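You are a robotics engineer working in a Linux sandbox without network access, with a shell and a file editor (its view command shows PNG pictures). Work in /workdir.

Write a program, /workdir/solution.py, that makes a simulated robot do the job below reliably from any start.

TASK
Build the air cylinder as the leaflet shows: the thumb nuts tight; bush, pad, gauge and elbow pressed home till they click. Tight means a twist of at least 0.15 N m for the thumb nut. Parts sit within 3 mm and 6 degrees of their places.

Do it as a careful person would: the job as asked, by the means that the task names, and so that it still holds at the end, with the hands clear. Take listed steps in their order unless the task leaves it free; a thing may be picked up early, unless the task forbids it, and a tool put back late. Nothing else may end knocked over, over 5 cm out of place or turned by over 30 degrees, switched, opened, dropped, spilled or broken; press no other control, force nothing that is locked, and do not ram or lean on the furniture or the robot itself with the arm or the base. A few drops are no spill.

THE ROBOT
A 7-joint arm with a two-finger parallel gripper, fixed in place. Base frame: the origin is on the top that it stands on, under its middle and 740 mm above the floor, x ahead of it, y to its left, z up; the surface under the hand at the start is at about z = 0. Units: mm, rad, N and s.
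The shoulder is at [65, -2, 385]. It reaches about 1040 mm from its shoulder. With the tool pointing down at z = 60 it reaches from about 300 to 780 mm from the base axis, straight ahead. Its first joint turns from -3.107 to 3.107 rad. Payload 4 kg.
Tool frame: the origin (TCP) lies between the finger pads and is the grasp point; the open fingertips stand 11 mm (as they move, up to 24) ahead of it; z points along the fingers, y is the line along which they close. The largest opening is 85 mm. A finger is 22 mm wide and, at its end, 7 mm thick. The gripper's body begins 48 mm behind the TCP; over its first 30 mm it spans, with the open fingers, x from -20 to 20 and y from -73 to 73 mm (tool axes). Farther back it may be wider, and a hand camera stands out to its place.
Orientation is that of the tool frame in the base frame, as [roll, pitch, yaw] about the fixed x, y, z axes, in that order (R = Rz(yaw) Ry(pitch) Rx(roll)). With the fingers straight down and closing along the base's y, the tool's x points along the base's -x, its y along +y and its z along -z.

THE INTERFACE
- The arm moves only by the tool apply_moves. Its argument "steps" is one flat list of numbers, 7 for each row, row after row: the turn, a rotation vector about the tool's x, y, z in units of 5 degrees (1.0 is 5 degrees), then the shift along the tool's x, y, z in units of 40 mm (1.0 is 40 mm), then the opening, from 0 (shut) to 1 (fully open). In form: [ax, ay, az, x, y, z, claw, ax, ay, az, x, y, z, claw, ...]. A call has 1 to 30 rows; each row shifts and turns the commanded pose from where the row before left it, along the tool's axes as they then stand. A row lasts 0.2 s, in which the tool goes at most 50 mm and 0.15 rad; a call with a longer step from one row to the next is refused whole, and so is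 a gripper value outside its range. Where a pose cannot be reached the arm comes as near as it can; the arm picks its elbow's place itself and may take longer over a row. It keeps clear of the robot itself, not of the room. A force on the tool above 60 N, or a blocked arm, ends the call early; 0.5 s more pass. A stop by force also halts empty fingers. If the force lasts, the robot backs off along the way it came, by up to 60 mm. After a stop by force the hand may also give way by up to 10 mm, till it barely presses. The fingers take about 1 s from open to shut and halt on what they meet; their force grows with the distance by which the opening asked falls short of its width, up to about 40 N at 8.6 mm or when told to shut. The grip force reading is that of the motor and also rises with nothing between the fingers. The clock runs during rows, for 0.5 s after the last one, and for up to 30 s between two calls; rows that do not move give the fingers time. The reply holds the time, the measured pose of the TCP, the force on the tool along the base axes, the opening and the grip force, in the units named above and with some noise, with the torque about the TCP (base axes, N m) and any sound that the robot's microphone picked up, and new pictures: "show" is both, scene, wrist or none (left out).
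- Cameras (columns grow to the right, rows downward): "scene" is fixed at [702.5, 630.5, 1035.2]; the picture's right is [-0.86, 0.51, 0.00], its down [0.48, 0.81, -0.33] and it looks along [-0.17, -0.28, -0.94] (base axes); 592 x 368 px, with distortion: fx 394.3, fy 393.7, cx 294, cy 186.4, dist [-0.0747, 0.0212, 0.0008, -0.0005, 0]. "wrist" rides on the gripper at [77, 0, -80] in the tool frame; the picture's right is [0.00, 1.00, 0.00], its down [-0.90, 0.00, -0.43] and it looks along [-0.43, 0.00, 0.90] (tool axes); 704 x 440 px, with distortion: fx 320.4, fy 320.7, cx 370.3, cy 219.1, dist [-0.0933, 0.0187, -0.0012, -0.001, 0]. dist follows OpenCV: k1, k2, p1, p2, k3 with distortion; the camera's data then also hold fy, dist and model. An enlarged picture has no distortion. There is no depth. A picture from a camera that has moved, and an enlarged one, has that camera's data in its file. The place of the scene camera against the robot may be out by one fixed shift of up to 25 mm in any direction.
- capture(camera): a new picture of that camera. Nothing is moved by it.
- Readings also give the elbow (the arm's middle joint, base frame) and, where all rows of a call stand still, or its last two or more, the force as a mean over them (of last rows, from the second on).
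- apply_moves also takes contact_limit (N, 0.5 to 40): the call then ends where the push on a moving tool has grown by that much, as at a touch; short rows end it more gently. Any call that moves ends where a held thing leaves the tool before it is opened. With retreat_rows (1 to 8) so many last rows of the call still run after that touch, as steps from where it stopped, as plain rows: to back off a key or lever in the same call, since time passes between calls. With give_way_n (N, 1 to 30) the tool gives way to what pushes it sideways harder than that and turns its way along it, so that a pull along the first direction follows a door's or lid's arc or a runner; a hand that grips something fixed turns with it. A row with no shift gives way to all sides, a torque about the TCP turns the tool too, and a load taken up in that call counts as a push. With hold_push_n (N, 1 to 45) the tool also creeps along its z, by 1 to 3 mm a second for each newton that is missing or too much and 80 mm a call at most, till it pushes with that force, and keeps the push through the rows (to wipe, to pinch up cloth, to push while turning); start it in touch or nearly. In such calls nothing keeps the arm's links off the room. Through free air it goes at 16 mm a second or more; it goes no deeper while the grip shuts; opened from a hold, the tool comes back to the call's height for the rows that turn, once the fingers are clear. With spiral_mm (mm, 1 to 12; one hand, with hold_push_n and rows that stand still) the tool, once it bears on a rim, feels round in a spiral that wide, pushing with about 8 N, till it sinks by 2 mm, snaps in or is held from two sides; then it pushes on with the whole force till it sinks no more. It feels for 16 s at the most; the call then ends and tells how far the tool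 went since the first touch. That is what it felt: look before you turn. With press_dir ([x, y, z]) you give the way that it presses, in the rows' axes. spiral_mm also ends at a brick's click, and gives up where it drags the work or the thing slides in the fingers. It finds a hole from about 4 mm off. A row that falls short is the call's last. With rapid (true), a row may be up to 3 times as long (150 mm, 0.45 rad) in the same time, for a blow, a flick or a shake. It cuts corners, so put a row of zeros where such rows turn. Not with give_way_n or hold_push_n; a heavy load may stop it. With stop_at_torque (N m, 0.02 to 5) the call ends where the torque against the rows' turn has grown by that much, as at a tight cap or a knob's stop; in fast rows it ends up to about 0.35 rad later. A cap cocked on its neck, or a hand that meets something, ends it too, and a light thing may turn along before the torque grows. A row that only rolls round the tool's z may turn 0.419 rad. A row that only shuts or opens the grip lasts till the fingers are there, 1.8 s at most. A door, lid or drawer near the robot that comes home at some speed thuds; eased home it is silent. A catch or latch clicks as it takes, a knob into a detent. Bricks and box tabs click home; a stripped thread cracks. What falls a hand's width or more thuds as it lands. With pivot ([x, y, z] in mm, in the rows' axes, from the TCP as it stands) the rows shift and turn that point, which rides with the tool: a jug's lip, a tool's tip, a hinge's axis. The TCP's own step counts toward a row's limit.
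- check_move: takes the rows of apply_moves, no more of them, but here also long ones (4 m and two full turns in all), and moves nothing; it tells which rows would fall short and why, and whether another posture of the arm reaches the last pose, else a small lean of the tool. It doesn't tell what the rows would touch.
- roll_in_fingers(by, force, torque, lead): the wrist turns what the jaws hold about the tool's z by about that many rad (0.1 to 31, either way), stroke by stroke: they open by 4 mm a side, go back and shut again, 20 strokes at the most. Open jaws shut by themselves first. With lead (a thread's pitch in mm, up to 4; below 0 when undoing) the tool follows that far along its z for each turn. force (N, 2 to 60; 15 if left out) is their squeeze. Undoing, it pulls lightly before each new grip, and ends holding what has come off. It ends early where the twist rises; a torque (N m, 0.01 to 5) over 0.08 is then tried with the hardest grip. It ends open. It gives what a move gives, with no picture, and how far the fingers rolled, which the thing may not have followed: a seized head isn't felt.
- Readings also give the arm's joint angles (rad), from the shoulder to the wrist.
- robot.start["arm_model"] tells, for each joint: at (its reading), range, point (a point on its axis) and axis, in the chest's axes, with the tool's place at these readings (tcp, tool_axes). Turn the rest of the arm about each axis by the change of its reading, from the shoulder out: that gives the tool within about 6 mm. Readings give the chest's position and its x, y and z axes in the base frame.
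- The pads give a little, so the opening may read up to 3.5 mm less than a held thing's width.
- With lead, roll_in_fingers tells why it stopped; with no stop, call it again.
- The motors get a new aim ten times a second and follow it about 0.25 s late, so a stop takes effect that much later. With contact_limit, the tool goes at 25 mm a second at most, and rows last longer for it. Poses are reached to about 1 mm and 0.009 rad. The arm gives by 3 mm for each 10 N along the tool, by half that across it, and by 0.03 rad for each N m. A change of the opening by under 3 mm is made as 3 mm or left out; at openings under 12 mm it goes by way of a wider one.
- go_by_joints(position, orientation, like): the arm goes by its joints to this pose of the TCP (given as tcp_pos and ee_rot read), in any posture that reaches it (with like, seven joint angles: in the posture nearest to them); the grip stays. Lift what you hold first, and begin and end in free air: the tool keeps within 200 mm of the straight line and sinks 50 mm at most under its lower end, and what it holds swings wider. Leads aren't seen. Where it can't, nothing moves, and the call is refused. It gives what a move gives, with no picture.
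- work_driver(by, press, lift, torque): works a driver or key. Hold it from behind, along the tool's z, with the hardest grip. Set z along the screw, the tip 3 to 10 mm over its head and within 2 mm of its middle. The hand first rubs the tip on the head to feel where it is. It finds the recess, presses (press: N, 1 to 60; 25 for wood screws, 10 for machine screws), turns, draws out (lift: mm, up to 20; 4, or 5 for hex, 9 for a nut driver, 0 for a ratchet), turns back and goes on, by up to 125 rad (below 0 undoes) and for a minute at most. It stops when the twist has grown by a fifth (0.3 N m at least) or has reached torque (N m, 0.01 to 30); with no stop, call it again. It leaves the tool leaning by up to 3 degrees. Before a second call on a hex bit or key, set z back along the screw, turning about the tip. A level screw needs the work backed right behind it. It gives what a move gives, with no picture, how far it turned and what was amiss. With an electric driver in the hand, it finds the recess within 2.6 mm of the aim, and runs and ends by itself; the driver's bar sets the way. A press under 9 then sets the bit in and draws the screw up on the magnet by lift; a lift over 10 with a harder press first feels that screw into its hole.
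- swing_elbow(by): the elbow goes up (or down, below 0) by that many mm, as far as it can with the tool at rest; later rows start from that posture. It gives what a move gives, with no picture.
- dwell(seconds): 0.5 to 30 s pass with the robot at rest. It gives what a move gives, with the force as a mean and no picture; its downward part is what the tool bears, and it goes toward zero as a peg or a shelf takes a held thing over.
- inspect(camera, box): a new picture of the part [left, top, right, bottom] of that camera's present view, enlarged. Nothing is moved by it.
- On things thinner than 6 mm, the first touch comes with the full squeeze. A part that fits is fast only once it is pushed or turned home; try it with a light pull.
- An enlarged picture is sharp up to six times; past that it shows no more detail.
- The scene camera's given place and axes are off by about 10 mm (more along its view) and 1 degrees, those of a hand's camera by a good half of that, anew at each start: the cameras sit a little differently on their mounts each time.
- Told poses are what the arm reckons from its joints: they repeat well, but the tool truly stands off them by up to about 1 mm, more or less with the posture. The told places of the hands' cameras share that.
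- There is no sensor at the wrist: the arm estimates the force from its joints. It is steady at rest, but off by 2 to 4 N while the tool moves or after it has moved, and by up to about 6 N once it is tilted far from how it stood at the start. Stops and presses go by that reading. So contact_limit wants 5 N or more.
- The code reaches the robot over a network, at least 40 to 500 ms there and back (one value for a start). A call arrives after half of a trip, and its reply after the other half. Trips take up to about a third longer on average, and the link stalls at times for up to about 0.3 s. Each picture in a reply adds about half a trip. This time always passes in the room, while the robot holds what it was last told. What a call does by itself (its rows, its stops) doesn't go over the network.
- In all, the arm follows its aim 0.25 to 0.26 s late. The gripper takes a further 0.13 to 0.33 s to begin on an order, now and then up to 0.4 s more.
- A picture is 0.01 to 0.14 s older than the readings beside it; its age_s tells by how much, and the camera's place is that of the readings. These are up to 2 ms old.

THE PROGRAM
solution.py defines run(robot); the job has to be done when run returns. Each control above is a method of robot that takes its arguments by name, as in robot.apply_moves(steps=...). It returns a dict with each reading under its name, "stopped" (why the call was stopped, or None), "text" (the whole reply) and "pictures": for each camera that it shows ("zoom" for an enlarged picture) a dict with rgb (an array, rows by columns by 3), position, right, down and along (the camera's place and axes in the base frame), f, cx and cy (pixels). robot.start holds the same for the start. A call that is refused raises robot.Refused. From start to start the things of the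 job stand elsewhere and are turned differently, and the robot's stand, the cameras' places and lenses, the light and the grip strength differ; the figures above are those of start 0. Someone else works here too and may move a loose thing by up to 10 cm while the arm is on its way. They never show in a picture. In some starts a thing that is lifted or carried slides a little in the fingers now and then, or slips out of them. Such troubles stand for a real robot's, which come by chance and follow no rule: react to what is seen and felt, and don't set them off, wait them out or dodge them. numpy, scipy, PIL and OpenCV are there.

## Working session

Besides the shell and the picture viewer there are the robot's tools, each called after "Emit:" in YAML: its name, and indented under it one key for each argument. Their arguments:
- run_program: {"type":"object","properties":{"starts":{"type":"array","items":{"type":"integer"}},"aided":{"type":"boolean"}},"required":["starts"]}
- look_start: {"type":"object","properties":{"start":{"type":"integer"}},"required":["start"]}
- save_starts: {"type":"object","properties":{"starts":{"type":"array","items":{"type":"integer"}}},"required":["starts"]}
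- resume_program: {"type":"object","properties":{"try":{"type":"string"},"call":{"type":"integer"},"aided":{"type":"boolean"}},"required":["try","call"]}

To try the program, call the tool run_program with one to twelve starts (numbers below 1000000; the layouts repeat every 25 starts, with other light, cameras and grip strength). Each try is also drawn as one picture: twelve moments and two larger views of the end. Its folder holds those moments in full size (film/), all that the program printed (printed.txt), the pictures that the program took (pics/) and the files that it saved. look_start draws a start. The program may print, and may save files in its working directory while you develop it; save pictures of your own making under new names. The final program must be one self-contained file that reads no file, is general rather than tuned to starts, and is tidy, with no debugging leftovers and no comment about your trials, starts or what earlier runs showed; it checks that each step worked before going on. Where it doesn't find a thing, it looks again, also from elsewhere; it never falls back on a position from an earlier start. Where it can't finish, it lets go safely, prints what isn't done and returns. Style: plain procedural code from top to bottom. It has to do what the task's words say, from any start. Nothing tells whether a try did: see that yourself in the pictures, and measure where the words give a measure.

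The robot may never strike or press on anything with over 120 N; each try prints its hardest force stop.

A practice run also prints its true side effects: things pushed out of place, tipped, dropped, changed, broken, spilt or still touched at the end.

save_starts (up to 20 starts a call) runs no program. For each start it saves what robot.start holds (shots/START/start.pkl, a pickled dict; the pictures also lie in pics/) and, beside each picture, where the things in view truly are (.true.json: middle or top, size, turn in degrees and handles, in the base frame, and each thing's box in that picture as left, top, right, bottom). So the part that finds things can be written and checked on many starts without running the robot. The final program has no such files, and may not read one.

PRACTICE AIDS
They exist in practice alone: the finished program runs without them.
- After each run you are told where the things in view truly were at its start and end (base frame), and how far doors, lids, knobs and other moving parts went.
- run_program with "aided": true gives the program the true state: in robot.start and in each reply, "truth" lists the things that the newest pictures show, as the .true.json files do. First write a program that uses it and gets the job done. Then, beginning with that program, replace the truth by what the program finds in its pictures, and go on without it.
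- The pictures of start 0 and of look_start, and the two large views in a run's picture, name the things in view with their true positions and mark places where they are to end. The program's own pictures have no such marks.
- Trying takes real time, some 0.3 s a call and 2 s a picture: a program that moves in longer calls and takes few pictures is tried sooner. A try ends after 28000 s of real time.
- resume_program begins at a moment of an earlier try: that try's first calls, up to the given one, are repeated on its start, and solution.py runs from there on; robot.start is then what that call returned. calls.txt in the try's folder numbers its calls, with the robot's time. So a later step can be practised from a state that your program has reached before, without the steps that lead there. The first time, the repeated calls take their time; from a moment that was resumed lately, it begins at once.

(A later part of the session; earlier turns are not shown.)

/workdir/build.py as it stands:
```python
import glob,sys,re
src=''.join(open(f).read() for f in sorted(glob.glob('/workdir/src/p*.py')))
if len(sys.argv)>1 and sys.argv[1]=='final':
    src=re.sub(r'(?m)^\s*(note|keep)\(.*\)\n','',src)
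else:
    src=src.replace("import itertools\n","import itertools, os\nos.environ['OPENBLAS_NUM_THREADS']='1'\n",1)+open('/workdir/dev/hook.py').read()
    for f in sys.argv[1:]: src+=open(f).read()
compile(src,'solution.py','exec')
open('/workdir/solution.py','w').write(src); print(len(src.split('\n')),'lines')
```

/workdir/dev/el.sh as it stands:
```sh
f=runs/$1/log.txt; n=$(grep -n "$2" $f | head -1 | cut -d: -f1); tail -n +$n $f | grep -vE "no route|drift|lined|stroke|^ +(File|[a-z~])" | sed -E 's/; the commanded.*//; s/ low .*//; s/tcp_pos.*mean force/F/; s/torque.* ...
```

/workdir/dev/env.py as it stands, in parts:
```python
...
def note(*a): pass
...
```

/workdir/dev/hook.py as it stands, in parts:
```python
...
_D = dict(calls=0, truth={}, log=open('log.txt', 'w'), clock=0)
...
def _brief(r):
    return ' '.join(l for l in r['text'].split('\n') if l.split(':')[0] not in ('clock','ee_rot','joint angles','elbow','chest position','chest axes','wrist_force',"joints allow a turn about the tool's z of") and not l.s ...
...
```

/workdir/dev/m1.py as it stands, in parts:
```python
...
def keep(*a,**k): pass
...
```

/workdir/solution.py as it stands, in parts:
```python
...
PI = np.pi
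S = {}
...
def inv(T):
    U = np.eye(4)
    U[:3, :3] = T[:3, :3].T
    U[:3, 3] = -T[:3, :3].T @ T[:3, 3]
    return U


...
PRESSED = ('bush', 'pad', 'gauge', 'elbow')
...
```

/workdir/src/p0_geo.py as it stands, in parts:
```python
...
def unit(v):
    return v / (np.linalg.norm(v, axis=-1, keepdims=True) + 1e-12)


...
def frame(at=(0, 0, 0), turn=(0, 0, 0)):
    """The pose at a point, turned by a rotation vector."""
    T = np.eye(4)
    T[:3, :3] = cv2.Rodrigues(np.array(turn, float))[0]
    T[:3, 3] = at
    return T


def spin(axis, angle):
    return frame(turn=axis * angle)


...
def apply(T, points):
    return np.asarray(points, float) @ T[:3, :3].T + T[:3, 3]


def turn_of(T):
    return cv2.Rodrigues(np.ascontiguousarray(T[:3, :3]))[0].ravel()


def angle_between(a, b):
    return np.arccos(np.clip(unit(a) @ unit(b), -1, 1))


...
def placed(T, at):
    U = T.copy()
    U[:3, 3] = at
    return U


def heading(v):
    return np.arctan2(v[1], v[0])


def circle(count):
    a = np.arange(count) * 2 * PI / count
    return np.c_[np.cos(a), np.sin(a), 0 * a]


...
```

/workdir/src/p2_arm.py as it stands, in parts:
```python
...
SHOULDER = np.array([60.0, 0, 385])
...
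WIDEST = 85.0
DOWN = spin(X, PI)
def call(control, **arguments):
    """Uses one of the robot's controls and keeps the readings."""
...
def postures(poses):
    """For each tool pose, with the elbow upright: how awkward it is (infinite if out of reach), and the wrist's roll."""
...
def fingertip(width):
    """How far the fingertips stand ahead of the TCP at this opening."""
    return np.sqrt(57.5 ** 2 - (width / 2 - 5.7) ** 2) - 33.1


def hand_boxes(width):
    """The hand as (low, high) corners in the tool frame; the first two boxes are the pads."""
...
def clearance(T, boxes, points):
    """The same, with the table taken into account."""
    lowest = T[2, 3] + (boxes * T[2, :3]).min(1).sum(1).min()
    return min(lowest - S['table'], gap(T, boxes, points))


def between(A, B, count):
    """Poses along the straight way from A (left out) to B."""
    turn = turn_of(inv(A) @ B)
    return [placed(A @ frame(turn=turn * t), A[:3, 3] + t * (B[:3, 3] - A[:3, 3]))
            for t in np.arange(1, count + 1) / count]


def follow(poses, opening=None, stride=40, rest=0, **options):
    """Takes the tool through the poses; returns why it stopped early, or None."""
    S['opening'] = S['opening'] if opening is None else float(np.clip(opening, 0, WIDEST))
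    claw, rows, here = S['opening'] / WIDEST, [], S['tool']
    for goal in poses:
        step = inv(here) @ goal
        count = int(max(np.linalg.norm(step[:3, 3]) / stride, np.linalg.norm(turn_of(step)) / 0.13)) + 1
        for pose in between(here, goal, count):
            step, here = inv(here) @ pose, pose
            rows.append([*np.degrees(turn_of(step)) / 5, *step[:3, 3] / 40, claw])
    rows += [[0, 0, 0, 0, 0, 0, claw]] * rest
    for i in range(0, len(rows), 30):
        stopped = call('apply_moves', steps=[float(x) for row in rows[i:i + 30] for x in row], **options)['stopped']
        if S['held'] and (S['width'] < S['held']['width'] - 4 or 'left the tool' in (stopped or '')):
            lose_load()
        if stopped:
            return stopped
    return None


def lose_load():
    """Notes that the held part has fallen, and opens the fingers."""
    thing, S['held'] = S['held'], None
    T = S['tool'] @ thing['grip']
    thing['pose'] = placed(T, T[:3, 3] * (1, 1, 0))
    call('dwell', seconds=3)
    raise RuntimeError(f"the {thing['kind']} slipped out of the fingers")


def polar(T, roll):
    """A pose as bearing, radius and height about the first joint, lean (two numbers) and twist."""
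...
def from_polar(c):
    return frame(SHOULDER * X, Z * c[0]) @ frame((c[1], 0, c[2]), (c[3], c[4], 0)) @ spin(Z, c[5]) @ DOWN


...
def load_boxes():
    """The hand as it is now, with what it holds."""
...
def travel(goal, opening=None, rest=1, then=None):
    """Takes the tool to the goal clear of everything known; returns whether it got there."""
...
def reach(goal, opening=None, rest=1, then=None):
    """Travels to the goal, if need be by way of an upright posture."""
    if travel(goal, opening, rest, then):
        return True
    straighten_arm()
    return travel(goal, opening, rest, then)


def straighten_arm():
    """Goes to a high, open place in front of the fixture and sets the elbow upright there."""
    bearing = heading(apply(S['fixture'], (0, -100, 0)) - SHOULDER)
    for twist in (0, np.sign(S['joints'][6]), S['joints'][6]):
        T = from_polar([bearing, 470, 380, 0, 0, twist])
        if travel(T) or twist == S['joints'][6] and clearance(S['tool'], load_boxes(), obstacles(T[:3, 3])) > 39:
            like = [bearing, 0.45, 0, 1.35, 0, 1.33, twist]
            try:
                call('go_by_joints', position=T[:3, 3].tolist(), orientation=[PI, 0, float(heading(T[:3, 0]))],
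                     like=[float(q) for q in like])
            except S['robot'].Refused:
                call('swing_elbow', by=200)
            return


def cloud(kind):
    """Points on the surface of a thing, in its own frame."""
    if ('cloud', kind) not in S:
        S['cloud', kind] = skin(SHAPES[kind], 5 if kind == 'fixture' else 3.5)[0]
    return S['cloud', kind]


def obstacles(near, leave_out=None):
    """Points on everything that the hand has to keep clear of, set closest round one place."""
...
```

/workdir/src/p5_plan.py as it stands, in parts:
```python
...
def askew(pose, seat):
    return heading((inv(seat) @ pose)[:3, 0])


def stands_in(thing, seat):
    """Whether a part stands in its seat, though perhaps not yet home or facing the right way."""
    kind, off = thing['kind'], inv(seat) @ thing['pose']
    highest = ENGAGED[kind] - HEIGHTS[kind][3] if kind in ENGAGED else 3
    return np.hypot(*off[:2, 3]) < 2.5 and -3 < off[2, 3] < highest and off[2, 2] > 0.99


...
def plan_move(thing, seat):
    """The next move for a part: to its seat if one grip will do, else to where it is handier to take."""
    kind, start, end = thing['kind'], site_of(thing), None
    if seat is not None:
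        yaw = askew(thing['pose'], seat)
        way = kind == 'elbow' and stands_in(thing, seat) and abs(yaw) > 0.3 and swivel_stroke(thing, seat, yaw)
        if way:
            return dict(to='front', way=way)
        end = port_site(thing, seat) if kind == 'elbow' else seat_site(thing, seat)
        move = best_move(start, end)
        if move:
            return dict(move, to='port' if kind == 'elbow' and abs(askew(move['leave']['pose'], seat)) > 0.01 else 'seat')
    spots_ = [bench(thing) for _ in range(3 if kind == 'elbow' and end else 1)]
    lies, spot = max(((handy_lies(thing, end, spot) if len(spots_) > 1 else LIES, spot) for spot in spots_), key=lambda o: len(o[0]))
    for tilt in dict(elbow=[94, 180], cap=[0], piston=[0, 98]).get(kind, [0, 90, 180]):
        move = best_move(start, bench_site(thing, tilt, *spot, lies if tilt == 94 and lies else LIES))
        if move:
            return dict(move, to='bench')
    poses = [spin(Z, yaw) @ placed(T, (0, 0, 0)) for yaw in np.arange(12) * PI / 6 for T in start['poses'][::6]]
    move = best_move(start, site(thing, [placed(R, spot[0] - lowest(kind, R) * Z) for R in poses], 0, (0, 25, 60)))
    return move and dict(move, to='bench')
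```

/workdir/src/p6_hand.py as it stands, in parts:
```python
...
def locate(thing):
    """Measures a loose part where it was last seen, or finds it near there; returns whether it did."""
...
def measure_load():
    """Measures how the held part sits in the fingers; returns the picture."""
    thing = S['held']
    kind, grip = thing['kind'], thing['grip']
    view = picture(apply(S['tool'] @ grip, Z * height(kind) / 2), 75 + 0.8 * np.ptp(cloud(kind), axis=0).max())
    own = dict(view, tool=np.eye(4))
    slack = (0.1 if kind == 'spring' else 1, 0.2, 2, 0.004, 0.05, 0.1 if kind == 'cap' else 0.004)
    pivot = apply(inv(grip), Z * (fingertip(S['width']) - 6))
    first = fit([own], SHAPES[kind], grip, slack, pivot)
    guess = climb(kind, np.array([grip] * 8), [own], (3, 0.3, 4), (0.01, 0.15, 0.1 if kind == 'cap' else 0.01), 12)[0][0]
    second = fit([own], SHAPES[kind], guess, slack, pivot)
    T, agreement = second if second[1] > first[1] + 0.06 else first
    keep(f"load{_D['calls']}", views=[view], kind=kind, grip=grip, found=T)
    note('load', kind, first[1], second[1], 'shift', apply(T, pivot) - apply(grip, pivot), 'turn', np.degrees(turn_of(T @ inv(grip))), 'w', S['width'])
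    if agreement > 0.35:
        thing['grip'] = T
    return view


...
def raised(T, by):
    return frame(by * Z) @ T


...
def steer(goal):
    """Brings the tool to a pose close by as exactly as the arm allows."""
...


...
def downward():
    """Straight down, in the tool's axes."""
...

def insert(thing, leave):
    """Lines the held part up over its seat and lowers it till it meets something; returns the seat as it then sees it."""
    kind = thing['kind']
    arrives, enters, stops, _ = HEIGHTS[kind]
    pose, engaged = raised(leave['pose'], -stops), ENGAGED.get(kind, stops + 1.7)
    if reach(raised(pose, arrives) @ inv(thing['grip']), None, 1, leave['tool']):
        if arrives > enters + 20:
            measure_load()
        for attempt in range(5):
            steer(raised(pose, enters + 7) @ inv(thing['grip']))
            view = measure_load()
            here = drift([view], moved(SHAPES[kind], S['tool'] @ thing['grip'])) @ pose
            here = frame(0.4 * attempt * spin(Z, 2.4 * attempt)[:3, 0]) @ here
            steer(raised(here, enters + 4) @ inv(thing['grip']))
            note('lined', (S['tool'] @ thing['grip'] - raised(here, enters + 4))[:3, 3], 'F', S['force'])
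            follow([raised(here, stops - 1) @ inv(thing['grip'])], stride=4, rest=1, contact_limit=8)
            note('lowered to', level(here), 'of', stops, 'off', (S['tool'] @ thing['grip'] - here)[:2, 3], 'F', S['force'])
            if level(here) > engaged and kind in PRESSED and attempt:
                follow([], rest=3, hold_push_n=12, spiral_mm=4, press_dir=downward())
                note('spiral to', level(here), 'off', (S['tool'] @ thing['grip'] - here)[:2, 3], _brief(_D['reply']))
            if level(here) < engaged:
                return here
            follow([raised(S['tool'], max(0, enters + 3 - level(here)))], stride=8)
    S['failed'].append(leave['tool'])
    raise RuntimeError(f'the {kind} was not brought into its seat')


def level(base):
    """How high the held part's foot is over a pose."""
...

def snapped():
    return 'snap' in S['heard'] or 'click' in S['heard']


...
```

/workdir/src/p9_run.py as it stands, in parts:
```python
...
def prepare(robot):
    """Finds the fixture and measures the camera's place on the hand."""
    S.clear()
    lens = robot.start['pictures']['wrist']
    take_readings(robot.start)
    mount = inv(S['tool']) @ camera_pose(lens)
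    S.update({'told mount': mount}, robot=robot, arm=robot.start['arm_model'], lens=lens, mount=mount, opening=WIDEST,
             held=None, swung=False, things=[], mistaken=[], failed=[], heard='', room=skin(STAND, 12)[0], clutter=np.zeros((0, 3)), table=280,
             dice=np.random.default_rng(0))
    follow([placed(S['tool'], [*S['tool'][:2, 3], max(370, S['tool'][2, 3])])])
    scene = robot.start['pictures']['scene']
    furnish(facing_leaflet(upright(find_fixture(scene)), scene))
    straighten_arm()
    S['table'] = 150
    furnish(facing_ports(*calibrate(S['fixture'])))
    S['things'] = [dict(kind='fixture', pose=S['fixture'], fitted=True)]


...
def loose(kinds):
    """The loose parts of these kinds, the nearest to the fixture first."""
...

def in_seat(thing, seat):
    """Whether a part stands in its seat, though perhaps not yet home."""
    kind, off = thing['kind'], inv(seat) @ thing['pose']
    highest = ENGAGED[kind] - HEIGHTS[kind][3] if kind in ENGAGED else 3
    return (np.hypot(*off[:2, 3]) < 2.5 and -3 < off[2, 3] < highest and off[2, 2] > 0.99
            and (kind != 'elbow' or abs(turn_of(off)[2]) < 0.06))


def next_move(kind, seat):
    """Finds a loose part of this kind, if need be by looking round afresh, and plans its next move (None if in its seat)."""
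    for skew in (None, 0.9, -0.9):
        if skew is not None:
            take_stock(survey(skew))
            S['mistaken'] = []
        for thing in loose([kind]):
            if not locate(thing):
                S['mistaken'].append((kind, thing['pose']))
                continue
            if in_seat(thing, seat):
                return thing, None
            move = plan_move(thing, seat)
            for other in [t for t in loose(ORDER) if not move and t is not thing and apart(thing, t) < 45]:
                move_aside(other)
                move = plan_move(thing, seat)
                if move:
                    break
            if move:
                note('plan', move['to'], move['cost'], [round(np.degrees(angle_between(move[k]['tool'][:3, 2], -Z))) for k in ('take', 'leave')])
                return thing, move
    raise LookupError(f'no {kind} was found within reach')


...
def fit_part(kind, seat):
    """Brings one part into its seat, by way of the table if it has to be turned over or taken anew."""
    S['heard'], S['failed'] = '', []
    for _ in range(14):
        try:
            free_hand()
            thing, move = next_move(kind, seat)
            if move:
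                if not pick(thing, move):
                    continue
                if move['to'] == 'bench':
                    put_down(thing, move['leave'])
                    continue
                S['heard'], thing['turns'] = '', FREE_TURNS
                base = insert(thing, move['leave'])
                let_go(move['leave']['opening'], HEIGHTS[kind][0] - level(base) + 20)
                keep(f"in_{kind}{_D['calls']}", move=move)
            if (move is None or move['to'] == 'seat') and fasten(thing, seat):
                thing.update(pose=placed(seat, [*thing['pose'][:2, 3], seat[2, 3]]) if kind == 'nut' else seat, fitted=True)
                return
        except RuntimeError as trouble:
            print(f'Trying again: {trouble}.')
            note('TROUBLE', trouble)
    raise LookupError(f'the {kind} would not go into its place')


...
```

View /tmp/m.png

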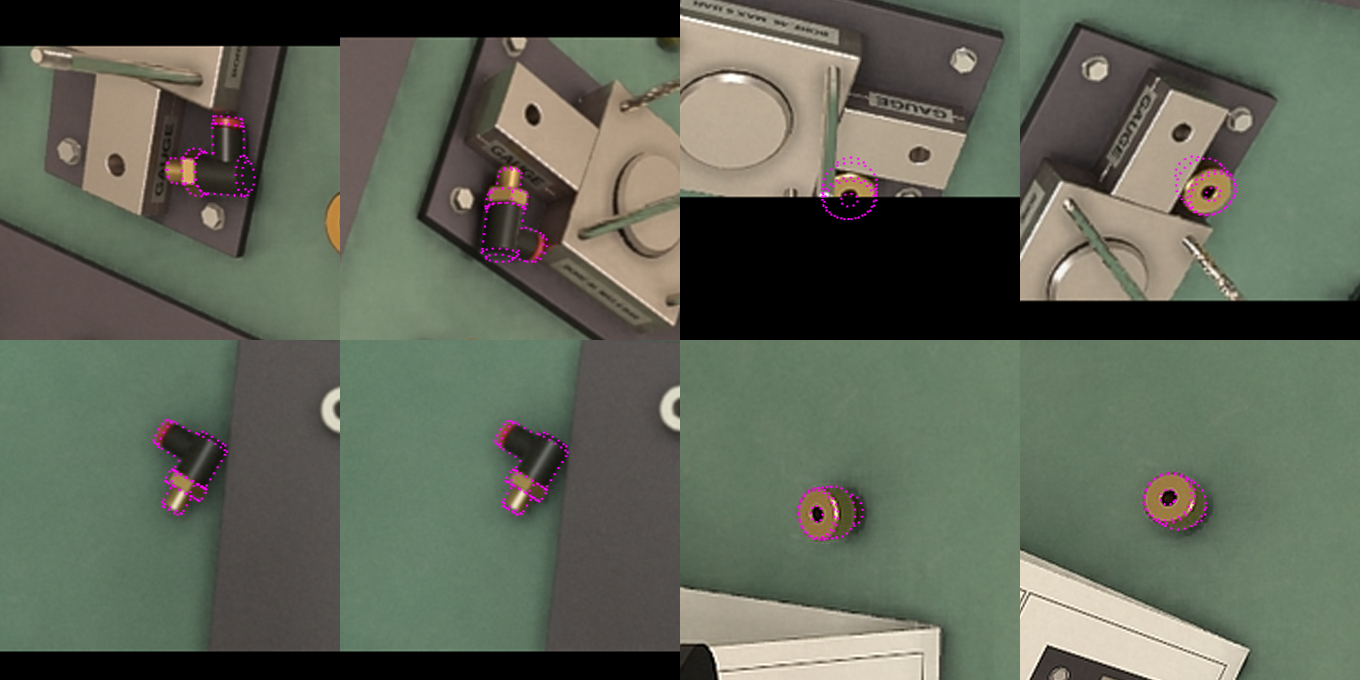

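```bash
cd /workdir && python3 - <<'E'
def sub(p,a,b,n=1):
    s=open(p).read(); assert s.count(a)>=1,(p,a); s=s.replace(a,b,n); open(p,'w').write(s)
p='src/p2_arm.py'
s=open(p).read(); a=s.index("    claw, rows, here = S['opening']"); b=s.index("def lose_load")
s=s[:a]+'''    way = [S['tool']]
    for goal in poses:
        step = inv(way[-1]) @ goal
        way += between(way[-1], goal, int(max(np.linalg.norm(step[:3, 3]) / stride, np.linalg.norm(turn_of(step)) / 0.13)) + 1)
    way += way[-1:] * rest
    rows = [[*np.degrees(turn_of(step)) / 5, *step[:3, 3] / 40, S['opening'] / WIDEST]
            for step in (inv(A) @ B for A, B in zip(way, way[1:]))]
    for i in range(0, len(rows), 30):
        stopped = call('apply_moves', steps=[float(x) for row in rows[i:i + 30] for x in row], **options)['stopped']
        emptied = 'left the tool' in (stopped or '')
        if S['held'] and (S['width'] < S['held']['width'] - 4 or emptied):
            lose_load()
        if emptied:
            done = i + np.argmin([np.linalg.norm((T - S['tool']) * (200, 200, 200, 1)) for T in way[i:i + 31]])
            return follow(way[done + 1:], None, stride + 0.1, **options)
        if stopped:
            return stopped
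    return None


'''+s[b:]
a=s.index("def straighten_arm"); b=s.index("def cloud")
s=s[:a]+'''def set_upright(T):
    """Goes by the joints to a pose with the fingers straight down and the elbow upright; returns whether it could."""
    bearing, twist = polar(T, 0)[[0, 5]]
    try:
        call('go_by_joints', position=T[:3, 3].tolist(), orientation=[PI, 0, float(heading(T[:3, 0]))],
             like=[float(bearing), 0.45, 0, 1.35, 0, 1.33, float(twist)])
    except S['robot'].Refused as why:
        note('refused', why)
        return False
    return S['joints'][1] > 0 and abs(S['joints'][2]) < 1.3


def unfold_arm():
    """Raises the hand from where it starts, and sets the elbow upright if it is swung far aside."""
    follow([placed(S['tool'], [*S['tool'][:2, 3], max(370, S['tool'][2, 3])])])
    here = polar(S['tool'], 0)
    for radius, z, twist in itertools.product((here[1], 330, 470), (here[2], 480), (here[5], 0)):
        if S['joints'][1] > 0 and abs(S['joints'][2]) < 1.3 or set_upright(from_polar([here[0], radius, z, 0, 0, twist])):
            return


def straighten_arm():
    """Goes to a high, open place in front of the fixture and sets the elbow upright there."""
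    bearing = heading(apply(S['fixture'], (0, -100, 0)) - SHOULDER)
    for twist in (0, np.sign(S['joints'][6]), S['joints'][6]):
        T = from_polar([bearing, 470, 380, 0, 0, twist])
        if travel(T) or twist == S['joints'][6] and clearance(S['tool'], load_boxes(), obstacles(T[:3, 3])) > 39:
            if not set_upright(T):
                call('swing_elbow', by=200)
            return


'''+s[b:]
open(p,'w').write(s)

p='src/p6_hand.py'
sub(p,"second[1] > first[1] + 0.06 else","second[1] > first[1] + 0.04 + 0.015 * np.linalg.norm((second[0] - grip)[:3, 3]) else")
sub(p,"def insert(thing, leave):","def insert(thing, leave, push):")
sub(p,"""            if level(here) > engaged and kind in PRESSED and attempt:
                follow([], rest=3, hold_push_n=12,""","""            if level(here) > engaged and kind in PRESSED and (attempt or arrives < 50):
                follow([], rest=3, hold_push_n=push,""")
sub(p,"def snapped():",'''def swivel(elbow, way):
    """Pushes the outlet of the elbow, which stands loose in its port, round with the shut fingertips."""
    if not reach(raised(way[0], 40), 0, 1, way[0]):
        S['failed'].append(way[0])
        return
    steer(raised(way[0], 16))
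    if follow(way[:1], stride=4, rest=1, contact_limit=8):
        S['failed'].append(way[0])
    else:
        stopped = follow(way[1:], stride=3, rest=2, contact_limit=12)
        note('swivelled', len(way), stopped, (S['tool'] - way[-1])[:3, 3], S['force'])
        nearest = np.argmin([np.linalg.norm(T - S['tool']) for T in way])
        follow([way[max(0, nearest - 1)]], stride=3)
        elbow['pose'] = elbow['pose'] @ spin(Z, -np.sign(elbow['askew']) * max(0, nearest - 1) * PI / 12)
    follow([raised(S['tool'], 40)], stride=10)


def snapped():''')
sub(p,"def swivel(elbow, way):","def swivel(elbow, way, side):")
sub(p,"-np.sign(elbow['askew']) *","-side *")
p='src/p5_plan.py'
sub(p,"return dict(to='front', way=way)","return dict(to='front', way=way, side=np.sign(yaw))")
p='src/p9_run.py'
sub(p,"    follow([placed(S['tool'], [*S['tool'][:2, 3], max(370, S['tool'][2, 3])])])\n","    unfold_arm()\n")
s=open(p).read(); a=s.index("def in_seat"); b=s.index("def next_move"); s=s[:a]+s[b:]; open(p,'w').write(s)
sub(p,"if in_seat(thing, seat):","if stands_in(thing, seat) and (kind != 'elbow' or abs(askew(thing['pose'], seat)) < 0.06):")
sub(p,"note('plan', move['to'], move['cost'], [round(np.degrees(angle_between(move[k]['tool'][:3, 2], -Z))) for k in ('take', 'leave')])","note('plan', move['to'], move.get('cost'), move.get('width'), [round(np.degrees(angle_between(move[k]['tool'][:3, 2], -Z))) for k in ('take', 'leave') if k in move], np.degrees(askew(thing['pose'], seat)))")
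sub(p,"""            if move:
                if not pick""","""            if move and move['to'] == 'front':
                swivel(thing, move['way'], move['side'])
            elif move:
                if not pick""")
sub(p,"insert(thing, move['leave'])","insert(thing, move['leave'], 12 if move['to'] == 'seat' else 5)")
E
cat > dev/drag.py <<'E'
import os
def _true(thing):
    r=call('capture',camera='wrist'); n={'nut':'thumb nut','elbow':'port elbow'}[thing['kind']]
    ts=[t for t in r['truth'] if t['name']==n]
    t=min(ts,key=lambda t:np.linalg.norm(t['centre']-thing['pose'][:3,3]),default=None)
    return t and (apply(inv(S['fixture']),t['centre']),t['tilt'],t['yaw'])
def make_room():
    k=int(os.getcwd().split('start')[-1]); corner=k<25
    kind={5:'nut',13:'elbow',18:'elbow',21:'nut'}[k%25]
    thing=loose([kind])[0] if k%25 in (5,13) else max(loose([kind]),key=lambda t:np.linalg.norm(t['pose'][:2,3]))
    for rep in range(2):
        locate(thing); keep(f'drag{rep}')
        note('plan',bool(plan_move(thing,None)))
        body=apply(thing['pose'],cloud(kind)); c=body.mean(0); points=obstacles(c,thing)
        walls=cKDTree(points[points[:,2]>body[:,2].min()+3]); r0=walls.query(body)[0].min()
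        def gain(w):
            rooms=[walls.query(body+s*w)[0].min() for s in (5,15,30,45)]
            return -9 if min(rooms)<min(2,r0-.5) else min(rooms[-1],30)/30-(w@unit(c*(1,1,0)))*(np.linalg.norm(c)>750)
        w=max(circle(24),key=gain); note('way',w@S['fixture'][:3,:3],gain(w))
        top=np.r_[c[:2],body[np.linalg.norm((body-c)[:,:2],axis=1)<7,2].max()]
        boxes=hand_boxes(0); best=(-9,None); D=S['dice']
        corners=np.array(list(itertools.product((-11,11),(-6.8,6.8),(fingertip(0),))))
        for _ in range(3000):
            lean,b,tw=D.uniform((0,0,0),(1.2,2*PI,2*PI)); R=spin(Z,b)@spin(Y,lean)@spin(Z,tw)@DOWN
            z=apply(R,corners)[:,2]; wts=np.exp(-(z-z.min())); T=placed(R,top-apply(R,corners.T@wts/wts.sum()))
            way=[T,frame(w*22)@T,frame(w*45)@T,raised(T,25)]
            if postures(way)[0].max()>0.5: continue
            sc=(min(np.sort(z)[1]-z.min(),5)/5 if corner else -3*lean)-0.3*lean-0.05*postures([T])[1][0]**2
            if sc+1<best[0]: continue
            g=min(clearance(U,boxes,points) for U in way)
            if g>0.3 and sc+min(g,8)/8>best[0]: best=(sc+min(g,8)/8,T,lean,g)
        note('best',best[0],best[2:])
        if best[1] is None: break
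        T=best[1]
        if not reach(raised(T,25),0,1,T): note('no way'); break
        note('before',_true(thing))
        follow([raised(T,-6)],stride=3,rest=1,contact_limit=6); note('touch',(S['tool']-T)[:3,3],S['force'])
        follow([frame(w*40)@S['tool']],stride=2,hold_push_n=6,press_dir=downward()); note('dragged',(S['tool']-T)[:3,3],S['force'],_brief(_D['reply']))
        follow([raised(S['tool'],30)],stride=8)
        note('after',_true(thing))
        thing['pose']=frame(w*20)@thing['pose']
    raise LookupError('test over')
E
python3 build.py dev/drag.py
```

```text
1998 lines
```

Emit:
run_program:
  starts: [5,13,18,21,30,38]
  aided: true

```text
start 5: the program ran to its end; ended at 216 s after 79 calls; force stops 0; side effects: none; picture: runs/030_start5/film.png
truly, at the start (base frame, mm): clear barrel middle [188.0, 376.0, 44.0], turned -22.0 degrees; piston middle [417.0, 135.0, 66.0], turned 33.0 degrees; stop tube middle [248.0, 417.0, 19.0], turned -7.0 degrees; bumper ring middle [450.0, 435.0, 5.0], turned -19.0 degrees; return spring middle [563.0, 131.0, 22.0], turned -15.0 degrees; front cap middle [668.0, 401.0, 26.0], turned 72.0 degrees; thumb nut middle [867.0, 190.0, 11.0], turned 51.0 degrees; thumb nut middle [466.0, 305.0, 19.0], turned 88.0 degrees; thumb nut middle [639.0, 297.0, 11.0], turned 87.0 degrees; thumb nut middle [822.0, 439.0, 11.0], turned -172.0 degrees; guide bush middle [177.0, 301.0, 13.0], turned 14.0 degrees; rod pad middle [692.0, 262.0, 19.0], turned 102.0 degrees; small gauge middle [548.0, 163.0, 17.0], turned 113.0 degrees; port elbow middle [510.0, 437.0, 19.0], turned 89.0 degrees; piston board middle [283.0, 324.0, 14.0], turned 8.0 degrees; air cylinder leaflet middle [492.0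, 578.0, 133.0], turned -2.0 degrees
truly, at the end (base frame, mm): clear barrel middle [188.0, 376.0, 44.0], turned -22.0 degrees; piston middle [417.0, 135.0, 66.0], turned 33.0 degrees; bumper ring middle [450.0, 435.0, 5.0], turned -19.0 degrees; return spring middle [563.0, 131.0, 22.0], turned -15.0 degrees; front cap middle [668.0, 401.0, 26.0], turned 72.0 degrees; thumb nut middle [867.0, 190.0, 11.0], turned 51.0 degrees; thumb nut middle [461.0, 326.0, 19.0], turned -71.0 degrees; thumb nut middle [639.0, 297.0, 11.0], turned 87.0 degrees; thumb nut middle [822.0, 439.0, 11.0], turned -172.0 degrees; guide bush middle [177.0, 301.0, 13.0], turned 14.0 degrees; rod pad middle [692.0, 262.0, 19.0], turned 102.0 degrees; small gauge middle [548.0, 163.0, 17.0], turned 113.0 degrees; port elbow middle [510.0, 437.0, 19.0], turned 89.0 degrees; piston board middle [283.0, 324.0, 14.0], turned 8.0 degrees; air cylinder leaflet middle [492.0, 578.0, 133.0], turned -2.0 degrees; nut board middle [742.0, 287.0, 11.0], turned 0.0 degrees
Stopped: test over.
Not done: barrel, piston, tube, ring, spring, cap, nut, nut, nut, nut, bush, pad, gauge, elbow, tightening the thumb nuts.

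start 13: the program ran to its end; ended at 186 s after 71 calls; force stops 0; side effects: none; picture: runs/030_start13/film.png
truly, at the start (base frame, mm): clear barrel middle [65.0, -256.0, 35.0], turned 12.0 degrees; piston middle [465.0, -154.0, 66.0], turned -105.0 degrees; stop tube middle [376.0, -407.0, 10.0], turned -166.0 degrees; bumper ring middle [424.0, -375.0, 5.0], turned -2.0 degrees; return spring middle [156.0, -470.0, 22.0], turned 35.0 degrees; front cap middle [339.0, -605.0, 26.0], turned -32.0 degrees; thumb nut middle [179.0, -555.0, 11.0], turned -67.0 degrees; thumb nut middle [269.0, -826.0, 11.0], turned -170.0 degrees; thumb nut middle [382.0, -473.0, 11.0], turned -82.0 degrees; thumb nut middle [126.0, -719.0, 11.0], turned -166.0 degrees; guide bush middle [167.0, -411.0, 13.0], turned -87.0 degrees; rod pad middle [147.0, -819.0, 10.0], turned 77.0 degrees; small gauge middle [401.0, -744.0, 26.0], turned 38.0 degrees; port elbow middle [242.0, -409.0, 17.0], turned -115.0 degrees
truly, at the end (base frame, mm): piston middle [465.0, -154.0, 66.0], turned -105.0 degrees; stop tube middle [376.0, -407.0, 10.0], turned -166.0 degrees; bumper ring middle [424.0, -375.0, 5.0], turned -2.0 degrees; return spring middle [156.0, -470.0, 22.0], turned 35.0 degrees; front cap middle [339.0, -605.0, 26.0], turned -32.0 degrees; thumb nut middle [179.0, -555.0, 11.0], turned -67.0 degrees; thumb nut middle [269.0, -826.0, 11.0], turned -170.0 degrees; thumb nut middle [382.0, -473.0, 11.0], turned -82.0 degrees; thumb nut middle [126.0, -719.0, 11.0], turned -166.0 degrees; guide bush middle [167.0, -411.0, 13.0], turned -87.0 degrees; rod pad middle [147.0, -819.0, 10.0], turned 77.0 degrees; small gauge middle [401.0, -744.0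, 26.0], turned 38.0 degrees; port elbow middle [242.0, -413.0, 17.0], turned -121.0 degrees; piston board middle [287.0, -248.0, 14.0], turned -90.0 degrees; bronze silencer middle [197.0, -55.0, 29.0], turned -90.0 degrees; red coil cap middle [255.0, -55.0, 16.0], turned -90.0 degrees
Stopped: test over.
Not done: barrel, piston, tube, ring, spring, cap, nut, nut, nut, nut, bush, pad, gauge, elbow, tightening the thumb nuts.

start 18: the program ran to its end; ended at 205 s after 80 calls; force stops 0; side effects: none; picture: runs/030_start18/film.png
truly, at the start (base frame, mm): clear barrel middle [375.0, 391.0, 40.0], turned -82.0 degrees; piston middle [306.0, 81.0, 66.0], turned 172.0 degrees; stop tube middle [570.0, 409.0, 10.0], turned 0.0 degrees; bumper ring middle [499.0, 284.0, 10.0], turned 22.0 degrees; return spring middle [547.0, 46.0, 22.0], turned 113.0 degrees; front cap middle [665.0, 351.0, 17.0], turned -24.0 degrees; thumb nut middle [751.0, 48.0, 11.0], turned 123.0 degrees; thumb nut middle [538.0, 109.0, 11.0], turned -18.0 degrees; thumb nut middle [699.0, 68.0, 11.0], turned 79.0 degrees; thumb nut middle [566.0, 341.0, 11.0], turned 21.0 degrees; guide bush middle [479.0, 358.0, 13.0], turned 111.0 degrees; rod pad middle [774.0, 275.0, 19.0], turned -99.0 degrees; small gauge middle [833.0, 56.0, 17.0], turned -64.0 degrees; port elbow middle [866.0, 397.0, 9.0], turned 22.0 degrees
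truly, at the end (base frame, mm): clear barrel middle [375.0, 391.0, 40.0], turned -82.0 degrees; piston middle [306.0, 81.0, 66.0], turned 172.0 degrees; stop tube middle [570.0, 409.0, 10.0], turned 0.0 degrees; bumper ring middle [499.0, 284.0, 10.0], turned 22.0 degrees; return spring middle [547.0, 46.0, 22.0], turned 113.0 degrees; front cap middle [665.0, 351.0, 17.0], turned -24.0 degrees; thumb nut middle [751.0, 48.0, 11.0], turned 123.0 degrees; thumb nut middle [538.0, 109.0, 11.0], turned -18.0 degrees; thumb nut middle [699.0, 68.0, 11.0], turned 79.0 degrees; thumb nut middle [566.0, 341.0, 11.0], turned 21.0 degrees; guide bush middle [479.0, 358.0, 13.0], turned 111.0 degrees; rod pad middle [774.0, 275.0, 19.0], turned -99.0 degrees; small gauge middle [833.0, 56.0, 17.0], turned -64.0 degrees; port elbow middle [800.0, 411.0, 9.0], turned 28.0 degrees; nut board middle [828.0, 258.0, 11.0], turned -4.0 degrees; air cylinder leaflet middle [553.0, 536.0, 133.0], turned 0.0 degrees
Stopped: test over.
Not done: barrel, piston, tube, ring, spring, cap, nut, nut, nut, nut, bush, pad, gauge, elbow, tightening the thumb nuts.

start 21: the program ran to its end; ended at 191 s after 79 calls; force stops 0; side effects: none; picture: runs/030_start21/film.png
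truly, at the start (base frame, mm): clear barrel middle [316.0, -204.0, 35.0], turned 104.0 degrees; piston middle [591.0, 3.0, 17.0], turned 150.0 degrees; stop tube middle [581.0, -234.0, 18.0], turned -36.0 degrees; bumper ring middle [352.0, -57.0, 14.0], turned 40.0 degrees; return spring middle [615.0, -17.0, 22.0], turned 81.0 degrees; front cap middle [442.0, -260.0, 17.0], turned -3.0 degrees; thumb nut middle [684.0, -87.0, 11.0], turned 76.0 degrees; thumb nut middle [667.0, -38.0, 11.0], turned 17.0 degrees; thumb nut middle [577.0, -412.0, 11.0], turned -1.0 degrees; thumb nut middle [941.0, -178.0, 11.0], turned -98.0 degrees; guide bush middle [373.0, 145.0, 13.0], turned 37.0 degrees; rod pad middle [760.0, -333.0, 19.0], turned -40.0 degrees; small gauge middle [718.0, -174.0, 17.0], turned 36.0 degrees; port elbow middle [625.0, -454.0, 18.0], turned 99.0 degrees; piston board middle [414.0, -8.0, 14.0], turned -45.0 degrees
truly, at the end (base frame, mm): clear barrel middle [316.0, -204.0, 35.0], turned 104.0 degrees; piston middle [591.0, 3.0, 17.0], turned 150.0 degrees; stop tube middle [581.0, -234.0, 18.0], turned -36.0 degrees; front cap middle [442.0, -260.0, 17.0], turned -3.0 degrees; thumb nut middle [577.0, -412.0, 11.0], turned -1.0 degrees; thumb nut middle [914.0, -183.0, 11.0], turned -20.0 degrees; guide bush middle [373.0, 145.0, 13.0], turned 37.0 degrees; rod pad middle [760.0, -333.0, 19.0], turned -40.0 degrees; port elbow middle [625.0, -454.0, 18.0], turned 99.0 degrees; nut board middle [728.0, -322.0, 11.0], turned -45.0 degrees; air cylinder leaflet middle [789.0, 31.0, 133.0], turned -45.0 degrees; sample wax tin middle [1123.0, -581.0, 8.0], turned -35.0 degrees; cork feet pack middle [1197.0, -528.0, 8.0], turned -51.0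 degrees
Stopped: test over.
Not done: barrel, piston, tube, ring, spring, cap, nut, nut, nut, nut, bush, pad, gauge, elbow, tightening the thumb nuts.

start 30: the program ran to its end; ended at 191 s after 73 calls; force stops 0; side effects: none; picture: runs/030_start30/film.png
truly, at the start (base frame, mm): clear barrel middle [188.0, 376.0, 44.0], turned -22.0 degrees; piston middle [417.0, 136.0, 66.0], turned 33.0 degrees; stop tube middle [248.0, 417.0, 19.0], turned -7.0 degrees; bumper ring middle [450.0, 435.0, 5.0], turned -19.0 degrees; return spring middle [563.0, 131.0, 22.0], turned -15.0 degrees; front cap middle [668.0, 401.0, 26.0], turned 72.0 degrees; thumb nut middle [867.0, 190.0, 11.0], turned 51.0 degrees; thumb nut middle [465.0, 305.0, 19.0], turned 88.0 degrees; thumb nut middle [638.0, 298.0, 11.0], turned 87.0 degrees; thumb nut middle [822.0, 440.0, 11.0], turned -172.0 degrees; guide bush middle [177.0, 301.0, 13.0], turned 14.0 degrees; rod pad middle [692.0, 262.0, 19.0], turned 102.0 degrees; small gauge middle [548.0, 163.0, 17.0], turned 113.0 degrees; port elbow middle [510.0, 437.0, 19.0], turned 89.0 degrees; solenoid coil middle [91.0, 379.0, 22.0], turned 0.0 degrees; piston board middle [282.0, 324.0, 14.0], turned 8.0 degrees
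truly, at the end (base frame, mm): clear barrel middle [188.0, 376.0, 44.0], turned -22.0 degrees; piston middle [417.0, 136.0, 66.0], turned 33.0 degrees; stop tube middle [248.0, 417.0, 19.0], turned -7.0 degrees; bumper ring middle [450.0, 435.0, 5.0], turned -19.0 degrees; return spring middle [563.0, 131.0, 22.0], turned -15.0 degrees; front cap middle [668.0, 401.0, 26.0], turned 72.0 degrees; thumb nut middle [867.0, 190.0, 11.0], turned 51.0 degrees; thumb nut middle [454.0, 361.0, 11.0], turned 180.0 degrees; thumb nut middle [638.0, 298.0, 11.0], turned 87.0 degrees; thumb nut middle [822.0, 440.0, 11.0], turned -172.0 degrees; guide bush middle [177.0, 301.0, 13.0], turned 14.0 degrees; rod pad middle [692.0, 262.0, 19.0], turned 102.0 degrees; small gauge middle [548.0, 163.0, 17.0], turned 113.0 degrees; port elbow middle [510.0, 437.0, 19.0], turned 89.0 degrees; air cylinder leaflet middle [492.0, 578.0, 133.0], turned -2.0 degrees; piston board middle [282.0, 324.0, 14.0], turned 8.0 degrees
Stopped: test over.
Not done: barrel, piston, tube, ring, spring, cap, nut, nut, nut, nut, bush, pad, gauge, elbow, tightening the thumb nuts.

start 38: the program ran to its end; ended at 184 s after 71 calls; force stops 0; side effects: none; picture: runs/030_start38/film.png
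truly, at the start (base frame, mm): clear barrel middle [65.0, -256.0, 35.0], turned 12.0 degrees; piston middle [465.0, -154.0, 66.0], turned -105.0 degrees; stop tube middle [376.0, -407.0, 10.0], turned -166.0 degrees; bumper ring middle [424.0, -375.0, 5.0], turned -2.0 degrees; return spring middle [156.0, -470.0, 22.0], turned 35.0 degrees; front cap middle [339.0, -605.0, 26.0], turned -32.0 degrees; thumb nut middle [179.0, -555.0, 11.0], turned -67.0 degrees; thumb nut middle [269.0, -826.0, 11.0], turned -170.0 degrees; thumb nut middle [382.0, -473.0, 11.0], turned -82.0 degrees; thumb nut middle [126.0, -719.0, 11.0], turned -166.0 degrees; guide bush middle [167.0, -411.0, 13.0], turned -87.0 degrees; rod pad middle [147.0, -819.0, 10.0], turned 77.0 degrees; small gauge middle [401.0, -744.0, 26.0], turned 38.0 degrees; port elbow middle [242.0, -409.0, 17.0], turned -115.0 degrees; piston board middle [287.0, -248.0, 14.0], turned -90.0 degrees; air cylinder leaflet middle [576.0, -449.0, 133.0], turned -92.0 degrees
truly, at the end (base frame, mm): clear barrel middle [65.0, -256.0, 35.0], turned 12.0 degrees; piston middle [465.0, -154.0, 66.0], turned -105.0 degrees; stop tube middle [376.0, -407.0, 10.0], turned -166.0 degrees; bumper ring middle [424.0, -375.0, 5.0], turned -2.0 degrees; return spring middle [156.0, -470.0, 22.0], turned 35.0 degrees; front cap middle [339.0, -605.0, 26.0], turned -32.0 degrees; thumb nut middle [179.0, -555.0, 11.0], turned -67.0 degrees; thumb nut middle [269.0, -826.0, 11.0], turned -170.0 degrees; thumb nut middle [382.0, -473.0, 11.0], turned -82.0 degrees; thumb nut middle [126.0, -719.0, 11.0], turned -166.0 degrees; guide bush middle [167.0, -411.0, 13.0], turned -87.0 degrees; rod pad middle [147.0, -819.0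, 10.0], turned 77.0 degrees; small gauge middle [401.0, -744.0, 26.0], turned 38.0 degrees; port elbow middle [227.0, -355.0, 9.0], turned -24.0 degrees; piston board middle [287.0, -248.0, 14.0], turned -90.0 degrees; bronze silencer middle [197.0, -55.0, 29.0], turned -90.0 degrees
Stopped: test over.
Not done: barrel, piston, tube, ring, spring, cap, nut, nut, nut, nut, bush, pad, gauge, elbow, tightening the thumb nuts.
```

```bash
cd /workdir; for k in 5 30 13 38 18 21; do echo == $k; grep -E " (plan|way|best|before|touch|dragged|after|no way)" runs/030_start$k/log.txt | sed -E 's/np.float64//g; s/tcp_pos.*//; s/ +/ /g; s/([0-9]\.[0-9]{2})[0-9]+/\1/g' | cut -c1-120; done
```

```text
== 5
[61 153s] plan False
[61 153s] way [-0.3 1. 0. ] 1.00
[61 153s] best 1.56 ((0.95), np.float32(9.09))
[64 173s] before (array([-54.7, 27.8, 19.6]), 0, 88.0)
[65 176s] touch [ 1.7 1.9 -2.3] [0. 0.4 6.2]
[66 180s] dragged [ -8.4 39. -18.7] [-1.4 -0.2 2.3] 
[68 182s] after (array([-56.7, 35.8, 18.6]), 68, 53.0)
[72 192s] plan True
[72 192s] way [0. 1. 0.] 1.00
[72 192s] best 1.72 ((0.81), np.float32(8.87))
[75 206s] before (array([-56.7, 35.8, 18.6]), 68, 53.0)
[76 210s] touch [ 0.5 0.3 -2.5] [-0.3 -0.3 2.3]
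[77 214s] dragged [ -0.7 41.3 -19.4] [-1.9 -1.1 1.1] 
[79 216s] after (array([-59.7, 48.8, 19.6]), 180, -71.0)
== 30
[57 143s] plan False
[57 143s] way [-0.3 1. 0. ] 1.00
[57 143s] best -0.08 ((0.04), np.float32(0.65))
[59 159s] before (array([-54.5, 28.2, 19.2]), 0, 88.0)
[60 162s] touch [-0.3 -0.1 -0.4] [ 1.2 -1.1 0.7]
[61 167s] dragged [-8.9 39.5 -2.9] [ 1.8 -0.4 3.7] 
[63 168s] after (array([-65.4, 67.2, 11.2]), 90, 1.0)
[67 176s] plan True
[67 176s] way [0.7 0.7 0. ] 1.00
[67 176s] best 0.92 ((0.00), np.float32(7.76))
[69 181s] before (array([-65.4, 67.2, 11.2]), 90, 1.0)
[70 184s] touch [0.5 0.4 0.6] [ 1.8 -1.7 1.2]
[71 189s] dragged [ 28. 27.3 -17. ] [ 1. -1.8 -0.6] 
[73 190s] after (array([-65.4, 84.2, 11.2]), 90, 180.0)
== 13
[55 130s] plan False
[55 130s] way [-0.9 -0.5 0. ] 1.00
[55 130s] best 1.76 ((0.68), np.float32(8.20))
[57 149s] before (array([-59.5, -35.4, 17. ]), 94, -115.0)
[58 152s] touch [-0.4 0.3 -2.6] [ 0. -1. 3.8]
[59 157s] dragged [-20.9 35. -16.3] [ 0.8 -1. 2. ] 
[61 158s] after (array([-58.5, -35.4, 17. ]), 94, -114.0)
[65 168s] plan False
[65 168s] way [-0.9 -0.5 0. ] 0.97
[65 168s] best 1.77 ((0.73), np.float32(10.50))
[67 177s] before (array([-58.5, -35.4, 17. ]), 94, -114.0)
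[68 180s] touch [ 1.3 -0.4 -1.5] [-2. -0.7 1.2]
[69 185s] dragged [-18.8 35.5 -17.5] [-1.2 -0.7 1.4] 
[71 186s] after (array([-55.5, -35.4, 17. ]), 95, -121.0)
== 38
[55 133s] plan False
[55 133s] way [-0.9 -0.5 0. ] 1.00
[55 133s] best 0.53 ((0.00), np.float32(7.52))
[57 152s] before (array([-60.5, -35.1, 17.2]), 94, -115.0)
[58 155s] touch [ 0.8 -0.4 1.1] [-2.2 0.4 0.2]
[59 160s] dragged [-20.1 34.6 -12. ] [-1.5 0.7 -1.2] 
[61 161s] after (array([-76.5, -43.1, 22.2]), 91, 108.0)
[65 171s] plan True
[65 171s] way [-1. -0. 0.] 1.00
[65 171s] best 0.99 ((0.00), np.float32(14.01))
[67 175s] before (array([-76.5, -43.1, 22.2]), 91, 108.0)
[68 178s] touch [-0.2 -0.5 -3.3] [-0.2 0.5 -1.7]
[69 182s] dragged [ 0.7 38.5 -19.3] [-0.7 1.4 4.6] 
[71 184s] after (array([-114.5, -50.2, 9.2]), 94, -24.0)
== 18
[64 163s] plan False
[64 163s] way [-0.7 0.7 0. ] 1.35
[64 163s] best 1.78 ((0.64), np.float32(16.48))
[66 176s] before (array([295.7, 169.4, 9.3]), 94, 22.0)
[67 179s] touch [ 0.1 -0.2 -4. ] [2.7 0.5 4.3]
[68 184s] dragged [-25.8 27.2 -5.9] [ 3. -1.5 7.3] 
[70 185s] after (array([268.7, 192.4, 9.3]), 94, 21.0)
[74 192s] plan False
[74 192s] way [-1. -0. 0.] 1.62
[74 192s] best 1.81 ((0.61), np.float32(9.42))
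[76 195s] before (array([268.7, 192.4, 9.3]), 94, 21.0)
[77 198s] touch [ 0.2 0.3 -4. ] [ 2.2 -0.5 2.9]
[78 203s] dragged [-39.1 -1.9 -7.6] [ 2.5 -1. 3.9] 
[80 205s] after (array([229.7, 183.4, 9.3]), 94, 28.0)
== 21
[63 149s] plan False
[63 149s] way [-0.3 -1. 0. ] 1.58
[63 149s] best 1.32 ((0.89), np.float32(4.73))
[65 159s] before (array([270.9, 262.6, 11.3]), 0, -98.0)
[66 162s] touch [ 0. -0.9 -2.6] [-2.7 -0.2 3.5]
[67 167s] dragged [-31.5 -17.9 -22.6] [3.1 3.2 4.7] 
[69 168s] after (array([266.6, 256.9, 10.3]), 68, -76.0)
[73 174s] plan False
[73 174s] way [ 0. -1. 0.] 1.54
[73 174s] best 1.49 ((0.64), np.float32(7.73))
[75 182s] before (array([266.6, 256.9, 10.3]), 68, -76.0)
[76 185s] touch [ 1.3 -0.3 -3.1] [-2.3 0.5 3.2]
[77 190s] dragged [-27.3 -27.6 -24.4] [-0.2 1.5 2.5] 
[79 191s] after (array([255.4, 239.9, 11.3]), 180, -20.0)
```

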